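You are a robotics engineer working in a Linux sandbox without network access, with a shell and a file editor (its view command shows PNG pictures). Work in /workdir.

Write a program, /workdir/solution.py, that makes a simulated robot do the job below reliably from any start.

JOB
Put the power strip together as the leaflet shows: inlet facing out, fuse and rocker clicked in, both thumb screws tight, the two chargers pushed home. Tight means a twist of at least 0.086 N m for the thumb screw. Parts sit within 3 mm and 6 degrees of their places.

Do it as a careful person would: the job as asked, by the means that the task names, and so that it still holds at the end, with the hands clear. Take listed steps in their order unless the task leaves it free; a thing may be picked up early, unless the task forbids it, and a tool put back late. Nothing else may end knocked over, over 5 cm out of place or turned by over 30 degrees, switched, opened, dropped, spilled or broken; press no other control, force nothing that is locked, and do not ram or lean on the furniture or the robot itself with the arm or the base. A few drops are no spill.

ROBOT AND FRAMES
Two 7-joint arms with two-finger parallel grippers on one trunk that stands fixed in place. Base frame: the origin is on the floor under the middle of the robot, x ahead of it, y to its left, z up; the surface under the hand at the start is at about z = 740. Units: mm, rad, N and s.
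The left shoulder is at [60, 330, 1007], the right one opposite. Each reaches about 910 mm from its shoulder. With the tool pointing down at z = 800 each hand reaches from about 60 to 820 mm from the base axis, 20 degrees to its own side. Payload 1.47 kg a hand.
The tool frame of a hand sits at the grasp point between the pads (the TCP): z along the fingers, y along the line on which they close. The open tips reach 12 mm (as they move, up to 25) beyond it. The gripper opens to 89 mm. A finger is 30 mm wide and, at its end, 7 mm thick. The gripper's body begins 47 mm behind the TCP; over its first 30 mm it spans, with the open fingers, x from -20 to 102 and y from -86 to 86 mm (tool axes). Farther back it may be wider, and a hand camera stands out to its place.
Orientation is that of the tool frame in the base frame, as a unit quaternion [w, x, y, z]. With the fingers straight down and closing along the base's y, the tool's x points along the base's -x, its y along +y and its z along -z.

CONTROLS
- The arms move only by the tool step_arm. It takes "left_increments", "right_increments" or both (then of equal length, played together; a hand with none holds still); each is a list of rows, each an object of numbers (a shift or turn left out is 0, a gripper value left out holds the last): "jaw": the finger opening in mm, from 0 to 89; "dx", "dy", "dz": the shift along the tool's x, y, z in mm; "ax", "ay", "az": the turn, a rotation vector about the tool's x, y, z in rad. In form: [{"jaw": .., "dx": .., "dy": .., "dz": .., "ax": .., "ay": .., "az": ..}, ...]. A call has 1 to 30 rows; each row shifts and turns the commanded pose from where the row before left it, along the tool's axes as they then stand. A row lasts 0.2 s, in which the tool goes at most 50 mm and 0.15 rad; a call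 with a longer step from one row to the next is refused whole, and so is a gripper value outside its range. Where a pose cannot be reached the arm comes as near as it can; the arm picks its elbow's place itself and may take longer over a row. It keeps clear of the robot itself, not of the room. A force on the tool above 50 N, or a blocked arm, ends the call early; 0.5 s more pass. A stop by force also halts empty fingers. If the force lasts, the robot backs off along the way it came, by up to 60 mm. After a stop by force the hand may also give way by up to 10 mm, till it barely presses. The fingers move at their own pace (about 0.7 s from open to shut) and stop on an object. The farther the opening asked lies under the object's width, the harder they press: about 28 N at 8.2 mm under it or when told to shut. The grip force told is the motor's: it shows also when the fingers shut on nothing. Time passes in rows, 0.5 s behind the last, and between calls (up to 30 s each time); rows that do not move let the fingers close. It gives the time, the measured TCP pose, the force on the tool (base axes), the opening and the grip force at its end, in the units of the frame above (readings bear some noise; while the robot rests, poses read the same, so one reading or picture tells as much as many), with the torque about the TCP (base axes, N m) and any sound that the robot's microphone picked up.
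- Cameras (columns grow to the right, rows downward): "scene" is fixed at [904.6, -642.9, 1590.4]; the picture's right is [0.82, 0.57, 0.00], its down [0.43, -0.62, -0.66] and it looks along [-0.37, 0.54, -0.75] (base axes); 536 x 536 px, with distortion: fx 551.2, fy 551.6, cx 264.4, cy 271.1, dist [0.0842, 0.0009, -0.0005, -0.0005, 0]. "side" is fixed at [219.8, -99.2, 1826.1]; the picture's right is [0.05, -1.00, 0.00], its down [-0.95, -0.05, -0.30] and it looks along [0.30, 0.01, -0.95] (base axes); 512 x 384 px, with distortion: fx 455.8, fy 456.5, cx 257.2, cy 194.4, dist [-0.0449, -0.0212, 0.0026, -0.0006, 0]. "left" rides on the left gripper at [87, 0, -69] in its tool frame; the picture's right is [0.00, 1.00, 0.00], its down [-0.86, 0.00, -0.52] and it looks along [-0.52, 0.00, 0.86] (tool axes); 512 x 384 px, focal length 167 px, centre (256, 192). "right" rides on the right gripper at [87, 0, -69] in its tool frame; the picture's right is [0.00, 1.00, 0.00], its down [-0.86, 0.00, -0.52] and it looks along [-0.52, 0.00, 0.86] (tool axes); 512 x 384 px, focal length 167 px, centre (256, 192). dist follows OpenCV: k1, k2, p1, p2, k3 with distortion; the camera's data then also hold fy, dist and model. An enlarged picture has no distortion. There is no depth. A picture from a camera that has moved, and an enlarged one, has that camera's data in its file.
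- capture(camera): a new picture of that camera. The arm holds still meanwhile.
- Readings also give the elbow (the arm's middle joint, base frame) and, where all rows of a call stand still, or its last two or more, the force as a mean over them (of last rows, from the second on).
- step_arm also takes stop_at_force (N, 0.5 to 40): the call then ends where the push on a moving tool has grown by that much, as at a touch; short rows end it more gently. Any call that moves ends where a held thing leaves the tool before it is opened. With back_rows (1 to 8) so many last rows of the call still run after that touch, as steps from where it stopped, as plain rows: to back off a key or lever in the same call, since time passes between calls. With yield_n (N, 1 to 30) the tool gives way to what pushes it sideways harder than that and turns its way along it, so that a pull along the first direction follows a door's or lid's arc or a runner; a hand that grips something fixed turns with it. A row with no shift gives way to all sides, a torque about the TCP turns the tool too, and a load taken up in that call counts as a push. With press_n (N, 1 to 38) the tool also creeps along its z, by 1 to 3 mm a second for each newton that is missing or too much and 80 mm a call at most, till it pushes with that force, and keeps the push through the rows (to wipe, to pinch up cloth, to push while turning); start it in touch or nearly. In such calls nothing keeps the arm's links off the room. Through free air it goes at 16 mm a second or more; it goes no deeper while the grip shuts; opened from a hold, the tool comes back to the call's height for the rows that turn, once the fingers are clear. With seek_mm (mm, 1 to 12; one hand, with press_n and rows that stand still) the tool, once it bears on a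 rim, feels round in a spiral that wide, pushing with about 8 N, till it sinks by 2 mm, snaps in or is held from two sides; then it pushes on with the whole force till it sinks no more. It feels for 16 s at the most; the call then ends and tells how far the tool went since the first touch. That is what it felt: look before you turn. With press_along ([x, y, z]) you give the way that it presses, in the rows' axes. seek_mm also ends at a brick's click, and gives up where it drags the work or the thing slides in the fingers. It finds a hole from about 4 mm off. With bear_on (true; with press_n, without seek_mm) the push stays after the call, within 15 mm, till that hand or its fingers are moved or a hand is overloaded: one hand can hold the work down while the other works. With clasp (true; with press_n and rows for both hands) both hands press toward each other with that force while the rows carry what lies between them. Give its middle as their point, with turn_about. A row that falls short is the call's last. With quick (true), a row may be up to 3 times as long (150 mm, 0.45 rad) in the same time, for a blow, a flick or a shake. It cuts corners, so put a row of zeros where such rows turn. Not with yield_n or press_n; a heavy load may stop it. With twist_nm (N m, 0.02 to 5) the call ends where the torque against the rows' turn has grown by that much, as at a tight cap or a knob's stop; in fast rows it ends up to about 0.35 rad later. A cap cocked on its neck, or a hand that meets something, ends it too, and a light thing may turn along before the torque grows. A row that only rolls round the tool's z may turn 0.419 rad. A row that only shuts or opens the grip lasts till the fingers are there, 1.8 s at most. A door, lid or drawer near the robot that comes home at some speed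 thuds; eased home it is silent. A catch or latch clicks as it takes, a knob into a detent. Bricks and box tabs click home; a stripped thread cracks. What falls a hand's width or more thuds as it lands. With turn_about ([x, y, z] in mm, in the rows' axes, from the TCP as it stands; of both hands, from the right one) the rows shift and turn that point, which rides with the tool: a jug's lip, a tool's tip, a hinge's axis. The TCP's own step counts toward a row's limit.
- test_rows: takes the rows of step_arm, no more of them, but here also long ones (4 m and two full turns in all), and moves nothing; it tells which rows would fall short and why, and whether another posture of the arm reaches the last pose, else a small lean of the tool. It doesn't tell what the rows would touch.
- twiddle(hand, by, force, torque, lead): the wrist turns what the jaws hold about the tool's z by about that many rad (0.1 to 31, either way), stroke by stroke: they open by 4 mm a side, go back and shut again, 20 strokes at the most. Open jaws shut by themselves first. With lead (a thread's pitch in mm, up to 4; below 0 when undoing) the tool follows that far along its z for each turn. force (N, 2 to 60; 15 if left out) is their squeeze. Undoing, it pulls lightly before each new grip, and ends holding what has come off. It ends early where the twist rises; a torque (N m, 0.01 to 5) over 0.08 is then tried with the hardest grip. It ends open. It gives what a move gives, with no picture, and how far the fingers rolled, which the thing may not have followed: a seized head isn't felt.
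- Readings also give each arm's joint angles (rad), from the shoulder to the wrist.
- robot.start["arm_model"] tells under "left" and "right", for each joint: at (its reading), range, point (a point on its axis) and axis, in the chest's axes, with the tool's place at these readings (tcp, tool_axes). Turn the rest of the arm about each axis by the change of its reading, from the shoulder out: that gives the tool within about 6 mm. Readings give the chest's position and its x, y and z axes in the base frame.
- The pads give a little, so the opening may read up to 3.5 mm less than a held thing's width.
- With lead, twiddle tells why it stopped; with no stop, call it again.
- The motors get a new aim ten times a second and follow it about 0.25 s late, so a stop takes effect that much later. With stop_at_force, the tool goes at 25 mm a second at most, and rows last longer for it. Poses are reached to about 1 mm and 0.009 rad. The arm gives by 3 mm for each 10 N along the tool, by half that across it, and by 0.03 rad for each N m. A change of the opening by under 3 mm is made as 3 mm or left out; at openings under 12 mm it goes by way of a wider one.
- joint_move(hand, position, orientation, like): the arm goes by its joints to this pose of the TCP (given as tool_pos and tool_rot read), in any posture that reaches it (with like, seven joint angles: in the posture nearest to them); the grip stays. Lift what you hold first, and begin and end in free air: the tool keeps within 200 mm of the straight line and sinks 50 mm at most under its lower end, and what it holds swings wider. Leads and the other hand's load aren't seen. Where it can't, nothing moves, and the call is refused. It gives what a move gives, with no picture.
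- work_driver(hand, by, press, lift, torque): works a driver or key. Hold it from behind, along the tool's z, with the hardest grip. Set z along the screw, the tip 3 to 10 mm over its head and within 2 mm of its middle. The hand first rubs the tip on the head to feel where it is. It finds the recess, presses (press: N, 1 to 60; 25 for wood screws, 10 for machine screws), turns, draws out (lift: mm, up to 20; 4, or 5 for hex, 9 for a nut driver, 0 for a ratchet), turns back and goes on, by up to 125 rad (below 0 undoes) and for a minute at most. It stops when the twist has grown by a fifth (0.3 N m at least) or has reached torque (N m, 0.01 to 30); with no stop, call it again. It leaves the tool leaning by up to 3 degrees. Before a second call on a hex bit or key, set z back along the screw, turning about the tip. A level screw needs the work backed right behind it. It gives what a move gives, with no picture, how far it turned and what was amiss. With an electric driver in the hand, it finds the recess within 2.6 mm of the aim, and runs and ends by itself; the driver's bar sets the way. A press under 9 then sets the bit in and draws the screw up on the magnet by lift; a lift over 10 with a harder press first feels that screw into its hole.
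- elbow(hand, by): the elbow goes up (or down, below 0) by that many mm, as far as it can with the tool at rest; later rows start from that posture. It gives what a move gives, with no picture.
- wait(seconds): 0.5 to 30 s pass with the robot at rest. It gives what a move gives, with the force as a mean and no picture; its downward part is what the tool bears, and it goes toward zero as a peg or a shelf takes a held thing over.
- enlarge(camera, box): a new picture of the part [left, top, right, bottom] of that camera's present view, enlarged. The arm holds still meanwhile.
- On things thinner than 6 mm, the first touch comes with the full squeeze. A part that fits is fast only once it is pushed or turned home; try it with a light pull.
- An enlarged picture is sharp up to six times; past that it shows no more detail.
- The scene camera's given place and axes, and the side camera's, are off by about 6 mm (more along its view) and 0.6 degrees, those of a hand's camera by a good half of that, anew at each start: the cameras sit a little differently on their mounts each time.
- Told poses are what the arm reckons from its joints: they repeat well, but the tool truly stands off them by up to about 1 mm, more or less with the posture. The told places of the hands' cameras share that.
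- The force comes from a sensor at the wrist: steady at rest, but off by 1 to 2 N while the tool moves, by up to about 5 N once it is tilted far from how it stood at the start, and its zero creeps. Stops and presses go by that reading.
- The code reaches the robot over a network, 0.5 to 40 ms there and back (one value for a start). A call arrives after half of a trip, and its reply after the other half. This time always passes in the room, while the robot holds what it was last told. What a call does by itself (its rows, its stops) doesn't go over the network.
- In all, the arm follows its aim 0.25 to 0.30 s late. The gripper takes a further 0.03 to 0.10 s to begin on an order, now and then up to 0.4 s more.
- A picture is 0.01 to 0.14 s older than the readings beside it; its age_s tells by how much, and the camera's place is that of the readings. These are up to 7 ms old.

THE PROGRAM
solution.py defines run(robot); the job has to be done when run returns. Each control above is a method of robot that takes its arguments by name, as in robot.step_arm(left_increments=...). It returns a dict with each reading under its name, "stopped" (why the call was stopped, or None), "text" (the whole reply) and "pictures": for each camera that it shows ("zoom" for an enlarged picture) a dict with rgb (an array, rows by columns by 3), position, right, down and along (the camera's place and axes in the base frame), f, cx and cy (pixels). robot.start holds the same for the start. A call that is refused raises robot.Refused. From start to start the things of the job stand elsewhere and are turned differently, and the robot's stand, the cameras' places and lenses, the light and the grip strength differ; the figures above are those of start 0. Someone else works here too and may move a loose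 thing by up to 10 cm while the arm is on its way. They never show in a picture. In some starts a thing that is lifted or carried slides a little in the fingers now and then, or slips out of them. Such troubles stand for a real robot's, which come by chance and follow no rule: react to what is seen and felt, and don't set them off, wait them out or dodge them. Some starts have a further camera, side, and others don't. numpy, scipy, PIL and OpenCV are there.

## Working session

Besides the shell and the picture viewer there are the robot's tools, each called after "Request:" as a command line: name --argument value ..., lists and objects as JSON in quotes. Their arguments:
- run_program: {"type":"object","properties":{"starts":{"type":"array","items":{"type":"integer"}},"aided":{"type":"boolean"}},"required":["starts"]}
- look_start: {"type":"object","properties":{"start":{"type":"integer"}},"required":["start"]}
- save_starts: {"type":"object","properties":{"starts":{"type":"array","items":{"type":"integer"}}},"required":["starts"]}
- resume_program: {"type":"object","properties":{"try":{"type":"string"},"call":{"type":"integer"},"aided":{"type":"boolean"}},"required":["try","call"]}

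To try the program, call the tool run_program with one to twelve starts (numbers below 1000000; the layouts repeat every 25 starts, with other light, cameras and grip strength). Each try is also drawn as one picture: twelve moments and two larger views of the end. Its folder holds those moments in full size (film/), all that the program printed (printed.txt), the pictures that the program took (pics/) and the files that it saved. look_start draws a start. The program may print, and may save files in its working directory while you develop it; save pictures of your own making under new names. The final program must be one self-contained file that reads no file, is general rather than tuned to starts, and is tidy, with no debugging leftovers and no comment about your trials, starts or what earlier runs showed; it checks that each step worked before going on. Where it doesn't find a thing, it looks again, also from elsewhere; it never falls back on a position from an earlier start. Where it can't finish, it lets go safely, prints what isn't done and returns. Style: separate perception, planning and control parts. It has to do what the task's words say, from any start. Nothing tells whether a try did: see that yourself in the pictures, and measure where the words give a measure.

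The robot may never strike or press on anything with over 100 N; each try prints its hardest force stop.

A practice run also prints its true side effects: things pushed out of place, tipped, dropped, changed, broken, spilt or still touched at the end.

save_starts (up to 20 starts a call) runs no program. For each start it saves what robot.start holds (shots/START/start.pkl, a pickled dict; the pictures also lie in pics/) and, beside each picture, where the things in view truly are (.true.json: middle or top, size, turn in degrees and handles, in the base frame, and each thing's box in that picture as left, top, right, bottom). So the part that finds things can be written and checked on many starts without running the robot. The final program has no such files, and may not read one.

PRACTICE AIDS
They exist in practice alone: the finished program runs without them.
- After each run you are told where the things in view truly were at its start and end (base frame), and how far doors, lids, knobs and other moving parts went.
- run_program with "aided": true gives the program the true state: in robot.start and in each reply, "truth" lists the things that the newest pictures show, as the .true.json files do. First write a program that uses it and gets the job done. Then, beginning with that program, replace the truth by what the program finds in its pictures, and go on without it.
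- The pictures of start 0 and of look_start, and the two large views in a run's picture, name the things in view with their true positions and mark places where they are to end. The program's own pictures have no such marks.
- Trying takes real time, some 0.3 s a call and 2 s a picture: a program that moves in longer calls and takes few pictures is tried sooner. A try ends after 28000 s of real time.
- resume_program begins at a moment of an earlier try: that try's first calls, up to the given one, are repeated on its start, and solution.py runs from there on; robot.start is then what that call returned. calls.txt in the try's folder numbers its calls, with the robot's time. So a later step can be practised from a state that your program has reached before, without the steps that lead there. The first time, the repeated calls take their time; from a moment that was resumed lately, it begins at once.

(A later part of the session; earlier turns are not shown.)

```bash
cd /workdir && cat src/80_work.py
```

```text
FAR_VIEWS = (340, 130), (350, 0, -350)
CLOSE_VIEWS = (90, 240, 390), (480, 240, 0, -240, -480)
HEAVIEST = 3.2      # N, more than any one part weighs


class Body:
    """Gets about and looks about, with one hand at a time while the other waits aside."""

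    def __init__(self, robot):
        self.scene = Scene()
        self.arms = {hand: Arm(robot, hand) for hand in HANDS}
        self.arm = self.arms["right"]
        self.held = None
        self.intent = None          # the pose of the tool that is being worked toward

    def room(self):
        return Room(self.scene, [self.held and self.held.thing])

    def load(self):
        """Points of the hand and of what it holds, in the tool's axes."""
        hand = hand_outline(self.arm.opening, self.arm.opening)
        if not self.held:
            return hand
        points = self.held.thing.kind.shape.points
        return np.vstack([hand, carry(self.held.pose, points[some_of(len(points), 200)])])

    def travel(self, tool, like=None):
        """Goes to a pose in free air; first up, if there is no free way from where the hand is."""
        room = self.room()
        joints = room.posture(self.arm.hand, tool, like)[0]
        for _ in range(0 if joints is None else 3):
            if way := room.way(self.arm.hand, self.arm.joints, joints, self.load()):
                for start, end in itertools.pairwise([self.arm.joints, *way]):
                    self.arm.swing(start, end)
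                return
            self.withdraw(40)
        raise Trouble("no free way was found for the arm")

    def hover_over(self, tool, like):
        self.intent = tool
        self.travel(shifted(tool, max(self.room().rise_needed(tool, self.load()), 30 if self.held else 50) * Z), like)

    def withdraw(self, least=0):
        """Goes straight up, slowly at first, till the hand and its load are clear, or as far as the arm reaches."""
        start, rise = self.arm.aim, min(max(self.room().rise_needed(self.arm.pose, self.load()), least), 150)
        heights = np.r_[np.arange(WARY, min(rise, 16), WARY), np.arange(30, rise, 15), rise]
        poses = [shifted(start, height * Z) for height in heights]
        self.arm.follow([pose for pose in poses if pose is poses[0] or len(postures(self.arm.hand, pose)[0])])

    def leave(self):
        self.withdraw(45)
        self.arm.set_jaw(WIDEST)

    def park(self):
        self.travel(PARKED[self.arm.hand])

    def use(self, hand):
        if hand != self.arm.hand:
            self.park()
            self.arm = self.arms[hand]

    def prepare(self):
        """Learns the colours, the table and the cameras' places on the hands."""
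        for arm in self.arms.values():
            arm.camera.learn_colours(arm.camera.picture((256, 192), 1))
            self.scene.learn_table(arm.camera.picture((256, 192), 1))
            for opening in (WIDEST, 60, 36, 16):
                arm.set_jaw(opening)
                arm.camera.study_fingers()
            arm.set_jaw(WIDEST)
        self.use("left")

    def look_at(self, point, distance, yaw=0, slant=0):
        """Brings a camera over a point, the busy hand's if that can do it. Tells whether it got there."""
        for hand in sorted(HANDS, key=lambda hand: length(point - SHOULDERS[hand]) + 60 * (hand != self.arm.hand)):
            tool = viewpoint(self.room(), hand, point, distance, yaw, slant)
            if tool is not None:
                with suppress(Trouble):
                    self.use(hand)
                    self.travel(tool)
                    return True
        return False

    def study(self, thing):
        """Goes round a thing to measure it from several sides."""
        corners, thing.disturbed = carry(thing.pose, thing.kind.shape.corners), False
        pictures = [self.scene.close_up(self.arm.camera, corners, 35, [thing]) for yaw in (110, 0, -110)
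                    if self.look_at(thing.position, 200, yaw * DEG, 28 * DEG)]
        if len(pictures) > 1:
            self.scene.study(pictures, thing)

    def look_over(self, point, distance, yaw=0):
        """Scans the table around a point, and studies what has been disturbed."""
        if self.look_at(point * (X + Y) + TABLE * Z, distance, yaw):
            self.scene.scan(self.arm.camera)
        for thing in [thing for thing in self.scene.things if thing.loose and thing.disturbed]:
            self.study(thing)

    def outlooks(self, aheads, asides):
        """Points spread over the table, from its left to its right."""
        origin = np.array([self.scene.table_low[0], (self.scene.table_low[1] + self.scene.table_high[1]) / 2, TABLE])
        return [origin + (ahead, aside, 0) for aside in asides for ahead in aheads]

    def survey(self):
        for point in self.outlooks(*FAR_VIEWS):
            self.look_over(point, 370)

    def look_for_lost(self):
        """Looks from several sides at where things have lately been lost from sight."""
        places = {kind: self.scene.last_places[kind] for kind in self.scene.lately_lost}
        self.scene.lately_lost.clear()
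        for kind, place in places.items():
            for distance, yaw in ((330, 0), (260, 90), (260, -90)):
                if kind in self.scene.missing():
                    self.look_over(place, distance, yaw * DEG)

    def find(self, kind):
        """Looks for a missing thing all over the table, then closer and from other sides."""
        near = self.scene.last_places.get(kind, self.arm.pose[:3, 3])
        for grid, distance, yaw in ((FAR_VIEWS, 370, 0), (CLOSE_VIEWS, 260, 70)):
            for k, point in enumerate(sorted(self.outlooks(*grid), key=lambda point: length(point - near))):
                if kind in self.scene.missing():
                    self.look_over(point, distance, (-1) ** k * yaw * DEG)
        if kind in self.scene.missing():
            raise Trouble(f"the {kind.name} wasn't found")


class Handler(Body):
    """Picks parts up, puts them down and sets them into their seats."""

    def locate(self, seat, margin=60):
        return locate_seat(self.scene, self.arm.camera, seat, self.held, margin)

    def check_held(self):
        if not measure_held(self.scene, self.arm.camera, self.held):
            raise Trouble(f"the {self.held.thing.kind.name} isn't made out between the fingers")

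    def approach(self, things, goal):
        """Plans a carry and comes to hover over its thing, till what is seen from there bears the plan out."""
        for _ in range(3):
            thing, transfer = plan_fetch(self.scene, things, goal)
            if not transfer:
                self.scene.forget(min(things, key=lambda thing: thing.score))
                raise Trouble(f"no grip on the {things[0].kind.name} was found")
            grip, twin = transfer.grip, inverse(thing.pose) @ transfer.source.part
            tool = transfer.source.part @ grip.tool
            gap = Room(self.scene, [thing]).gap(tool, grip.width, grip.opening())
            self.use(transfer.hand)
            self.hover_over(tool, transfer.source.joints)
            if not self.look_again(thing):
                self.look_over(thing.position, 240, heading(tool[:3, 0]) + 90 * DEG)
                if not {thing, *things} <= set(self.scene.things):
                    self.intent = None
                    raise Trouble("a part isn't where it was")
                self.use(transfer.hand)
                self.hover_over(tool, transfer.source.joints)
                self.look_again(thing)
            transfer.source.part = thing.pose @ twin
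            change, tool = offset(transfer.source.part @ grip.tool, tool), transfer.source.part @ grip.tool
            if (length(change[:3]) < 15 and length(change[3:]) < 8 * DEG
                    and Room(self.scene, [thing]).gap(tool, grip.width, grip.opening()) > min(0.7 * gap, 2)):
                return thing, transfer
        raise Trouble("what is seen doesn't bear any plan out")

    def look_again(self, thing):
        """Measures a thing and its neighbours anew. Tells whether it shows well and none of them has gone."""
        sights = {other: self.scene.follow(self.arm.camera, other) for other in self.scene.things
                  if other.loose and other.distance_to(thing.position) < 100}
        thing.disturbed = sights[thing] == "gone" or (thing.score < GOOD and not thing.studied)
        return sights[thing] == "seen" and not thing.disturbed and "gone" not in sights.values()

    def pick(self, thing, transfer):
        arm, grip, room = self.arm, transfer.grip, Room(self.scene, [thing])
        tool = transfer.source.part @ grip.tool
        opening = next((grip.opening(play) for play in (14, 11, 8)
                        if room.gap(tool, grip.width, grip.opening(play)) > 2.5), grip.opening())
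        tips = carry(tool, hand_outline(grip.width, opening))
        height = (tips[:, 2] - self.scene.ground(tips)).min()
        thing.disturbed, thing.studied = True, False
        arm.set_jaw(opening)
        unladen = arm.force[2]
        arm.move(poised(tool, (arm.aim - tool)[2, 3]))
        arm.move_warily(shifted(tool, max(3 - height, 0) * Z))
        if height < 3:
            touched = arm.feel(shifted(tool, -(height + 4) * Z), GENTLE / 2, 3)
            rise = max(height - 0.8, 0) + fingertip(grip.width) - fingertip(opening)
            arm.move(shifted(arm.aim, rise * Z) if touched else tool)
        arm.set_jaw(0)
        if not within(arm.opening - grip.width, max(-4.5, -0.6 * grip.width), 3):
            width = arm.opening
            arm.set_jaw(opening)
            raise Trouble(f"the fingers shut to {width:.1f} mm, not on the {thing.kind.name}")
        self.held, arm.gripped_width = Held(thing, inverse(grip.tool)), min(arm.opening, grip.width)
        self.lift(unladen)

    def lift(self, unladen):
        """Raises the part just gripped. If its weight shows that more is coming along, it is left where it was."""
        arm, start = self.arm, self.arm.aim
        self.withdraw(30)
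        if unladen - arm.force[2] > HEAVIEST:
            arm.feel(start, force=10)
            self.let_go(LEAST_PLAY)
            raise Trouble("the part is fast to something")
        self.check_held()

    def carry_over(self, transfer, goal):
        """Brings the held part over where it is to go, and chooses that anew whenever it has slid in the fingers."""
        reached = None
        for _ in range(4):
            transfer = revise_transfer(self.scene, self.held, transfer, goal)
            if not transfer:
                break
            if transfer is reached:
                return transfer
            self.hover_over(transfer.target.part @ inverse(self.held.pose), transfer.target.joints)
            self.check_held()
            reached = transfer
        raise Trouble(f"the {self.held.thing.kind.name} can't be set down as it sits in the fingers")

    def let_go(self, play):
        thing, thing.pose, self.held = self.held.thing, self.arm.pose @ self.held.pose, None
        self.arm.set_jaw(max(self.arm.opening + (26 if canted(self.arm.aim) else play), 12))
        if canted(self.arm.aim):
            self.arm.move_warily(drawn_back(self.arm.aim))
        self.leave()

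    def height_over(self, part):
        return (self.arm.pose @ self.held.pose - part)[2, 3]

    def lower(self, part, way_in=()):
        """Lowers the held part, by way of any offsets from a pose, till it bears on something or is under that."""
        bottom = shifted(self.arm.aim, -self.height_over(part) * Z)
        for shift in (*way_in, -3.5 * Z):
            if self.arm.feel(shifted(bottom, shift)):
                break

    def put_down(self, part):
        thing = self.held.thing
        self.arm.move_warily(shifted(part, 7 * Z) @ inverse(self.held.pose))
        self.lower(part)
        self.let_go(10)
        thing.pose = resting(thing.kind, nearest_rest(thing.kind, part[:3, :3]), thing.position, TABLE)
        thing.disturbed = False

    def line_up(self, seat, twin):
        """Brings the held part just over its seat, as measured from close by. Gives the pose to let it go in."""
        for _ in range(2):
            part = shifted(self.locate(seat), seat.standoff * Z) @ twin
            entry = max(5 - self.room().headroom(carry(part, seat.kind.shape.points)), 7)
            self.arm.move_warily(shifted(part, entry * Z) @ inverse(self.held.pose))
            before = self.held.pose
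            self.check_held()
            if length(carry(self.held.pose - before, seat.kind.shape.corners)).max() < 1:
                break
        return part

    def insert(self, seat, twin):
        """Sets the held part into its seat, feeling for that if it lands on the rim."""
        for _ in range(3):
            part = self.line_up(seat, twin)
            self.lower(part, [part[:3, :3] @ shift for shift in seat.way_in])
            if within(self.height_over(part), *RIM):
                self.arm.seek()
            if self.height_over(part) < min(RIM):
                return self.let_go(LEAST_PLAY)
            self.withdraw(15)
            self.check_held()
            self.hover_over(part @ inverse(self.held.pose), self.arm.joints)
        raise Trouble(f"the {seat.kind.name} doesn't go into its seat")

    def bring(self, things, seat=None):
        """Takes one of the things to a seat, by way of the table as often as need be, or else out of the way."""
        for _ in range(6):
            goal = seat and shifted(expected_pose(self.scene, seat), seat.standoff * Z)
            thing, transfer = self.approach(things, goal)
            self.pick(thing, transfer)
            transfer = self.carry_over(transfer, goal)
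            if transfer.final:
                self.insert(seat, inverse(goal) @ transfer.target.part)
                return thing
            self.put_down(transfer.target.part)
            if thing in things and not seat:
                return thing
            things = [thing] if thing in things else things
        raise Trouble(f"the {things[0].kind.name} doesn't come to lie as planned")

    def free_hand(self):
        """After trouble: goes clear, and lays what the fingers may still hold on a bare piece of the table."""
        arm, held = self.arm, self.held
        arm.gripped_width = 0.0
        if held:
            held.thing.pose = arm.pose @ held.pose
            self.scene.forget(held.thing)
            with suppress(Trouble):
                self.withdraw(30)
                if arm.opening > 1.5:
                    self.lay_aside()
            with suppress(Trouble):
                if arm.opening > 1.5:
                    return self.let_go(12)
            self.held = None
        with suppress(Trouble):
            self.leave()

    def lay_aside(self):
        """Feels its way down to the table, on the nearest bare spot that the hand can get to as it is turned."""
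        arm, room, load = self.arm, self.room(), self.load()
        part = carry(arm.aim @ self.held.pose, self.held.thing.kind.shape.corners)
        for spot in bare_spots(room, part)[:90:2]:
            tool = shifted(arm.aim, np.r_[spot - part.mean(0)[:2], TABLE - carry(arm.aim, load)[:, 2].min()])
            if room.working_posture(arm.hand, tool)[0] is not None:
                self.hover_over(shifted(tool, 20 * Z), arm.joints)
                break
        arm.feel(shifted(arm.aim, (TABLE - arm.aim[2, 3]) * Z), 2 * GENTLE)
        self.scene.last_places[self.held.thing.kind] = arm.pose[:3, 3]
```

```bash
cd /workdir && cat src/60_plan.py src/90_job.py
```

```text
LEAST_PLAY = 5
STOP_COST = 1.5
PAD_HALF_WIDTH, PAD_INSET = 15, 1.5


@dataclass
class Grip:
    """The tool's pose in a part's axes, the part's width between the pads, and how poor the hold is."""
    tool: np.ndarray
    width: float
    cost: float

    def opening(self, play=LEAST_PLAY):
        return max(self.width + play, 12)


def grips_on_pinch(kind, pinch, axis):
    """Grips on two opposite faces: from all round, shallow and deep, and with the pads' middles or their sides."""
    middle, half = (pinch.low + pinch.high) / 2, (pinch.high - pinch.low) / 2
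    across, width = np.eye(3)[axis], 2 * half[axis]
    face = np.array(list(itertools.product(*([0] if i == axis else spread(-half[i], half[i], 1) for i in range(3)))))
    hand = hand_shape(round(width) + 2, round(width) + LEAST_PLAY)
    approaches = [*turns(across, np.arange(24) * 15 * DEG) @ np.roll(across, 1),
                  *(-up for up in kind.rests if up @ across == 0 and np.abs(up).max() < 1)]
    for ahead, flip in itertools.product(approaches, (1,) if kind.symmetry == ROUND and axis < 2 else (1, -1)):
        axes = np.array([np.cross(flip * across, ahead), flip * across, ahead]).T
        sideways, _, deep = (face @ axes).T
        for reach, slide in itertools.product((3, 5, 7, 9, 12, 15, 18, 22, 26), (0, 6, -6, 11, -11, 14, -14)):
            tip = deep.min() + reach
            inset = np.minimum(PAD_HALF_WIDTH - np.abs(sideways - slide), tip - PAD_INSET - deep)
            touched = face[inset > 0]
            tool = frame(axes, middle + axes @ (slide, 0, tip - fingertip(width)))
            if len(touched) > 3 and hand.gap_to(carry(inverse(tool @ FINGER_AXES), kind.shape.points), 1) > 0.3:
                lever = length(np.cross(touched.mean(0) + middle, across))
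                cost = (2.5 + 0.1 * lever) / length(touched.std(0)) + 2 / inset.max() + 0.025 * abs(slide)
                yield Grip(tool, width, cost)


class Grips:
    """Grips, with their tool poses, their costs and the corners of their hands as arrays."""

    def __init__(self, grips):
        self.each = grips
        self.tools, self.costs = np.array([grip.tool for grip in grips]), np.float32([grip.cost for grip in grips])
        self.outlines = np.array([carry(grip.tool, hand_outline(grip.width, grip.opening())) for grip in grips])


@lru_cache(maxsize=None)
def grips_of(kind):
    return Grips([replace(grip, cost=grip.cost + drawback) for pinch, axis, drawback in kind.pinches
                  for grip in grips_on_pinch(kind, pinch, axis) if grip.cost < 4])


@dataclass
class Hold:
    """A part's pose and the posture of the arm that holds it there."""
    part: np.ndarray
    joints: np.ndarray


@dataclass
class Transfer:
    """One carry of a part: which hand takes it how, where from and where to, and the cost of its whole route."""
    hand: str
    grip: Grip
    source: Hold
    target: Hold
    cost: float
    final: bool


class Placement:
    """A part at a pose, and what it costs either hand to hold it there by each grip.

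    The costs begin as estimates and are worked out in full only for the grips that come into question."""
    ALLOWANCE = 0.4

    def __init__(self, room, kind, pose, grips, in_seat=False):
        self.room, self.grips, self.joints = room, grips, {}
        twins = pose @ kind.twins
        self.twins = twins[(np.abs(twins[:, 2, :3] @ grips.tools[:, :3, 1].T) < kind.most_cant).any(1)]
        tools = self.twins[:, None] @ grips.tools
        lean, cant = np.arccos(np.clip(-tools[..., 2, 2], -1, 1)), np.abs(tools[..., 2, 1])
        height = (grips.outlines @ self.twins[:, 2, :3].T).min(1).T + pose[2, 3] - TABLE
        fit = (height > 0.1) & (lean < 92 * DEG) & (cant < kind.most_cant) & (in_seat * grips.costs < MAKESHIFT)
        costs = np.where(fit, grips.costs / 2, np.inf) + room.misgivings(tools)
        costs += (kind.lean_cost if in_seat else 0.6) * lean ** 2 + 3 * cant + 0.6 / np.clip(height, 1, 4)
        flanges = tools[..., :3, 3] - WRIST_TO_TCP[2] * tools[..., :3, 2]
        self.costs = self.ALLOWANCE + np.float32([
            costs + np.interp(length(flanges - SHOULDERS[hand]), (660, 725), (0, 0.3), right=np.inf) for hand in HANDS])
        self.lowest = self.costs.min(1, initial=np.inf)

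    def work_out(self, hand, twin, index):
        grip = self.grips.each[index]
        tool = self.twins[twin] @ grip.tool
        gap, joints, cost = self.room.gap(tool, grip.width, grip.opening()), None, np.inf
        if gap > 0.2:
            joints, cost = self.room.working_posture(HANDS[hand], tool)
        else:
            self.costs[:, twin, index] = np.inf
        self.joints[hand, twin, index] = joints
        self.costs[hand, twin, index] += cost + closeness(gap) - self.ALLOWANCE
        self.lowest[:, index] = self.costs[:, :, index].min(1)

    def hold(self, hand, index):
        """The cheapest way for a hand to hold the part by a grip, or None if its cost had to be worked out first."""
        key = hand, self.costs[hand, :, index].argmin(), index
        return Hold(self.twins[key[1]], self.joints[key]) if key in self.joints else self.work_out(*key)


def closeness(gap):
    """The cost of passing things so closely."""
    return 2.5 / (gap + 0.3) - 0.39


def cheapest_route(source, stops, targets, limit):
    """The first carry of the cheapest route to one of the targets, by way of any of the stops."""
    nodes = [source, *targets, *stops]
    lowest = np.array([node.lowest.ravel() for node in nodes])
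    links = np.array([(row + lowest).min(1) for row in lowest], float)
    while targets:
        costs, before = dijkstra(links + STOP_COST, indices=0, return_predecessors=True)
        route = [1 + costs[1:1 + len(targets)].argmin()]
        if costs[route[0]] - STOP_COST >= limit:
            break
        while route[0]:
            route.insert(0, before[route[0]])
        keys = [(node, *divmod((lowest[a] + lowest[b]).argmin(), len(source.grips.each)))
                for a, b in itertools.pairwise(route) for node in (a, b)]
        changed = next((node for node, hand, index in [keys[-1], *keys] if not nodes[node].hold(hand, index)), None)
        if changed is None:
            _, hand, index = keys[0]
            return Transfer(HANDS[hand], source.grips.each[index], source.hold(hand, index),
                            nodes[route[1]].hold(hand, index), costs[route[-1]] - STOP_COST, len(route) == 2)
        lowest[changed] = nodes[changed].lowest.ravel()
        links[changed] = links[:, changed] = (lowest[changed] + lowest).min(1)
    return None


def bare_spots(room, outline, drawbacks=None):
    """Places on the table for the middle of an outline, the best first: with room around it, and close to it."""
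    places, middle = room.places[::4, ::4][room.elbow_room[::4, ::4] > 25], outline.mean(0)[:2]
    space = np.minimum(room.elbow_room[room.cells(places[:, None] + outline[:, :2] - middle)].min(1), 55)
    costs = drawbacks(places) if drawbacks else 0.1 * length(places - middle)
    costs = costs + sum(30 * (length(places - tool[:2, 3]) < 50) for tool in room.scene.setbacks)
    return places[np.argsort(costs - space + 1e3 * (space < 15))]


def table_stops(room, kind, near, grips):
    """Free places to put a part down, in each way that it can lie: close to a point, and where both hands reach."""
    def reaches(places):
        return np.array([length(places - SHOULDERS[hand][:2]) for hand in HANDS])

    wishes = (lambda places: 0.1 * np.abs(reaches(places).min(0) - 480) + 0.03 * length(places - near[:2]),
              lambda places: 0.15 * np.maximum(reaches(places).max(0), 560))
    stops = []
    for up, yaw in itertools.product(kind.rests + kind.unsteady, np.arange(12) * 30 * DEG):
        if abs(up[2]) < 1 or yaw < 1.99 * np.pi / kind.symmetry:
            rotation = turn(yaw * Z) @ turn(aligning(up, Z))
            outline = kind.shape.points[some_of(len(kind.shape.points), 80)] @ rotation.T
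            for place in {tuple(bare_spots(room, outline, wish)[0] - outline.mean(0)[:2]) for wish in wishes}:
                stops.append(Placement(room, kind, resting(kind, rotation, place, TABLE), grips))
    return stops


def plan_transfer(scene, thing, goal=None):
    """The next carry that brings a part toward a goal pose or, if there is none, out of the way."""
    room, kind, grips = Room(scene, [thing]), thing.kind, grips_of(thing.kind)
    source = Placement(room, kind, thing.pose, grips)
    if goal is None:
        aside = cheapest_route(source, [], table_stops(room, kind, thing.position, grips), 40)
        return aside and replace(aside, final=False)
    targets = [Placement(room, kind, goal, grips, in_seat=True)]
    direct = cheapest_route(source, [], targets, 9)
    if direct and direct.cost < 5:
        return direct
    stops = table_stops(room, kind, thing.position, grips)
    return cheapest_route(source, stops, targets, direct.cost if direct else 40) or direct


def best_hold(placements, hand, limit):
    """The best hold at one of these placements for a hand that has its part already, and so only one grip."""
    key = HANDS.index(hand), 0
    while (best := min(placements, key=lambda placement: placement.lowest[key])).lowest[key] < limit:
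        if hold := best.hold(*key):
            return hold
    return None


def revise_transfer(scene, held, transfer, goal):
    """The carry as it can still be made if the part has come to sit otherwise in the fingers, or None."""
    room, kind, grip = Room(scene, [held.thing]), held.thing.kind, replace(transfer.grip, tool=inverse(held.pose))
    tips = corners_of(box(16, grip.width / 2, around(fingertip(grip.width), 1), ""))
    if length(carry(grip.tool, tips) - carry(transfer.grip.tool, tips)).max() < 2:
        return transfer
    grips = Grips([replace(grip, cost=0)])
    for pose, limit in [(goal, 9)] if transfer.final else [(goal, 3), (transfer.target.part, 9)]:
        final = pose is goal
        if pose is not None and (hold := best_hold([Placement(room, kind, pose, grips, final)], transfer.hand, limit)):
            return replace(transfer, grip=grip, target=hold, final=final)
    hold = best_hold(table_stops(room, kind, held.thing.position, grips), transfer.hand, 9)
    return hold and replace(transfer, grip=grip, target=hold, final=False)


def plan_fetch(scene, things, goal):
    """The thing to take next and its carry: the handiest of these things, or one in their way, or one to topple."""
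    gaps = {other: min(other.distance_to(thing.position) for thing in things)
            for other in scene.things if other.loose and other not in things}
    neighbours = sorted((other for other in gaps if gaps[other] < 65), key=gaps.get)
    upturned = [thing for thing in things if thing.kind.unsteady and thing.pose[2, 2] < -0.5]
    for candidates, aim in [(things, goal), *(([other], None) for other in upturned + neighbours[:2])]:
        plans = [(thing, transfer) for thing in candidates if (transfer := plan_transfer(scene, thing, aim))]
        if plans:
            return min(plans, key=lambda plan: plan[1].cost)
    return None, None


def plan_touch(room, busy_hand, spot, opening, most_lean, yaws=12):
    """The hand, the tool's pose and the posture for bringing the fingertips down on a spot.

    The fingers close along the spot's y, or one of so many directions spread evenly from there."""
    options, point = [], spot[:3, 3]
    for hand, lean, yaw in itertools.product(HANDS, np.arange(0, most_lean + 0.01, 5 * DEG), np.arange(yaws) / yaws):
        rotation = turn((2 * np.pi * yaw + heading(spot[:3, 0])) * Z) @ FINGERS_DOWN
        axis = unit(np.cross(Z, SHOULDERS[hand] - point))
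        rotation = turn(lean * max([*rotation.T, *-rotation.T], key=axis.dot)) @ rotation
        tips = hand_outline(opening, opening) @ rotation.T
        tool = frame(rotation, point - tips[tips[:, 2] < tips[:, 2].min() + 0.5].mean(0))
        joints, cost = room.working_posture(hand, tool, 52)
        cost += 4 * lean + 20 * abs(rotation[2, 0]) + 0.3 * (hand != busy_hand) + room.misgivings(tool)
        if cost < np.inf:
            options.append((cost + closeness(room.gap(tool, opening, opening)), hand, tool, joints))
    return min(options, key=lambda option: option[0])[1:] if options else None
PUSHES = (8, 14, 19, 24, 29, 34, 38, 38)
SCREW_PITCH, SCREW_TORQUE = 0.7, 0.12
FUSE_PLAY = 0.3
MOST_ATTEMPTS, MOST_TROUBLES = 3, 10


class Assembler(Handler):
    """Fills the seats in their order, and checks each before it goes on."""

    def __init__(self, robot):
        super().__init__(robot)
        self.troubles = dict.fromkeys(SEATS, 0)

    def inspect(self, thing, seat, good):
        """Measures how a part lies in its seat, from other sides too before it is taken not to be good."""
        misfit = inspect_seat(self.scene, self.arm.camera, thing, seat)
        for yaw in (55 * DEG, -55 * DEG):
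            if not (misfit and good(misfit)) and self.look_at(thing.position, 180, yaw, 28 * DEG):
                misfit = inspect_seat(self.scene, self.arm.camera, thing, seat) or misfit
        if not misfit:
            self.scene.forget(thing)
        if not (misfit and good(misfit)):
            raise Trouble(f"the {seat.kind.name} doesn't sit as it should")
        return misfit

    def review(self):
        """Checks that the parts still in view are in their seats. Cups over one that isn't have to come out too."""
        seated = [thing for seat in SEATS for thing in self.scene.things if thing.seat is seat]
        for k, thing in enumerate(seated):
            stack = [later for later in seated[k:] if later.encloses(thing.points).any()]
            if not thing.seat.finish and len(stack) < 4 and all(later.kind is CUP for later in stack[1:]):
                try:
                    self.inspect(thing, thing.seat, Misfit.home)
                except Trouble:
                    for part in stack:
                        part.seat = None
                    raise

    def reach_over(self, thing, seat, height, opening, most_lean, **options):
        """Hovers over a seat. Gives the tool's pose, in the seat's axes, that has the fingertips so high over it."""
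        home = expected_pose(self.scene, seat)
        plan = plan_touch(Room(self.scene, [thing]), self.arm.hand, shifted(home, height * Z), opening, most_lean,
                          **options)
        if not plan:
            raise Trouble(f"no hand reaches the {seat.kind.name} from above")
        hand, tool, joints = plan
        self.use(hand)
        self.hover_over(tool, joints)
        return inverse(home) @ tool

    def centre(self, thing, seat):
        """The fuse has little play between its end stops: pinches its ends till it lies midway between them."""
        error, bias = misfit_of(self.scene, thing, seat).across, 0.0
        for _ in range(4):
            if abs(error) < FUSE_PLAY and not (thing.attempts and not bias):
                break
            on_seat, arm = self.reach_over(thing, seat, 2.8, 32, 0, yaws=2), self.arm
            arm.set_jaw(39)
            arm.feel(self.locate(seat, 18) @ on_seat, 2 * GENTLE)
            for dither in (0.3, 0, 0.5, 0.2, 0.7, 0.1, 0.6, 0.4):
                home = self.locate(seat, 18)
                across = np.cross(Z, home[:3, 0])
                tool = shifted(home @ on_seat, bias * across)
                missing = (tool - arm.camera.last_tool)[:3, 3] @ across
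                if abs(missing) < 0.6 * FUSE_PLAY:
                    break
                arm.move(shifted(tool, 0.5 * missing * across + dither * Z))
            arm.set_jaw(30)
            arm.set_jaw(38)
            self.leave()
            error = self.inspect(thing, seat, Misfit.entered).across
            bias -= 0.6 * error

    def press_till_click(self, tool):
        """Pushes harder and harder toward a pose of the tool, unless the fingers slip past that."""
        for force in PUSHES:
            if not self.clicked() and (self.arm.pose - tool)[2, 3] > -6:
                self.arm.press(force)

    def plug_in(self, thing, seat):
        """Pushes a charger in by its sides, which softens its snap."""
        on_seat, arm = self.reach_over(thing, seat, 18, 48, 0, yaws=2), self.arm
        tool = self.locate(seat) @ on_seat
        arm.set_jaw(48)
        arm.move_warily(shifted(tool, 10 * Z))
        arm.set_jaw(0)
        self.press_till_click(tool)
        arm.set_jaw(48)
        self.leave()

    def push_on(self, thing, seat):
        """Pushes on a part with shut fingers. Tells whether they feel it to be all the way down."""
        top = (seat.kind.shape.points @ seat.pose[2, :3]).max()
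        on_seat, arm = self.reach_over(thing, seat, top, 0, 30 * DEG), self.arm
        tool = self.locate(seat) @ on_seat
        arm.set_jaw(0)
        arm.move_warily(shifted(tool, (seat.standoff + 7) * Z))
        arm.feel(shifted(tool, -5 * Z))
        self.press_till_click(tool)
        down = abs(arm.pose - tool)[2, 3] < 0.7
        self.leave()
        return down

    def click_in(self, thing, seat):
        self.inspect(thing, seat, Misfit.entered)
        if seat.finish == "clip":
            self.centre(thing, seat)
        thing.attempts += 1
        push = self.plug_in if seat.finish == "plug" and thing.attempts == 1 else self.push_on
        down = push(thing, seat)
        if not (self.clicked() or (down and thing.attempts == MOST_ATTEMPTS)):
            raise Trouble(f"the {seat.kind.name} didn't click")

    def tighten(self, thing, seat):
        """Turns a screw down by its head till it is tight. One that binds before it is down is backed off first."""
        self.inspect(thing, seat, Misfit.entered)
        on_seat, arm, tight = self.reach_over(thing, seat, 3, 18, 0), self.arm, False
        for _ in range(8):
            misfit = inspect_seat(self.scene, arm.camera, thing, seat)
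            if tight and not (misfit and misfit.high > 2):
                return self.leave()
            if tight:
                arm.twiddle(-7, -SCREW_PITCH, 2 * SCREW_TORQUE)
            elif misfit and misfit.entered():
                arm.set_jaw(min(arm.opening, 34))
                place = thing.position + (on_seat[2, 3] - min(misfit.high, 0)) * Z
                arm.move_warily(frame(arm.aim[:3, :3], place))
            else:
                raise Trouble("the thumb screw isn't seen to stand in its hole")
            tight = arm.twiddle(16, SCREW_PITCH, SCREW_TORQUE)
        thing.attempts += 1
        raise Trouble("the thumb screw doesn't come tight")

    def clicked(self):
        return any(arm.heard_click for arm in self.arms.values())

    def supply(self, seat):
        """Gives the part that has entered a seat, after bringing one there if none has."""
        scene, kind = self.scene, seat.kind
        self.look_for_lost()
        if kind in scene.last_places or not scene.spare(kind):
            self.find(kind)
        for thing in scene.spare(kind):
            misfit = misfit_of(scene, thing, seat)
            stuck = thing.attempts == MOST_ATTEMPTS and not self.clicked()
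            if (misfit.entered() if seat.finish else misfit.home()) and not stuck:
                return thing
        afresh = self.troubles[seat] % 3 == 2
        while strays := [thing for thing in scene.strays() if afresh or thing.kind is not kind]:
            self.bring(strays[:1])
        if self.troubles[seat] and not scene.strays():
            self.review()
        if not scene.spare(kind):
            raise Trouble(f"the {kind.name} was lost from sight")
        thing = self.bring(scene.strays() or scene.spare(kind), seat)
        thing.attempts = 0
        return thing

    def fill(self, seat):
        thing = self.supply(seat)
        if seat.finish == "screw":
            self.tighten(thing, seat)
        elif not seat.finish:
            self.inspect(thing, seat, Misfit.home)
        elif not self.clicked():
            self.click_in(thing, seat)
        thing.seat, thing.pose = seat, expected_pose(self.scene, seat)
        for arm in self.arms.values():
            arm.heard_click = False

    def open_seats(self):
        return [seat for seat in SEATS if all(thing.seat is not seat for thing in self.scene.things)]

    def assemble(self):
        self.prepare()
        self.survey()
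        self.find(BASE)
        while seats := self.open_seats():
            try:
                self.intent = None
                self.fill(seats[0])
            except Trouble as trouble:
                print(f"{seats[0].kind.name}: {trouble}")
                self.troubles[seats[0]] += 1
                if self.troubles[seats[0]] == MOST_TROUBLES:
                    raise
                if self.intent is not None:
                    self.scene.setbacks.append(self.intent)
                place = self.arm.pose[:3, 3]
                self.free_hand()
                self.look_over(place, 330)


def run(robot):
    assembler = Assembler(robot)
    try:
        assembler.assemble()
    except Trouble as trouble:
        print(f"Giving up: {trouble}")
    finally:
        assembler.free_hand()
        with suppress(Trouble):
            assembler.park()
        left = ", ".join(seat.kind.name for seat in assembler.open_seats())
        print(f"Not done: {left}" if left else "The power strip is assembled.")
```

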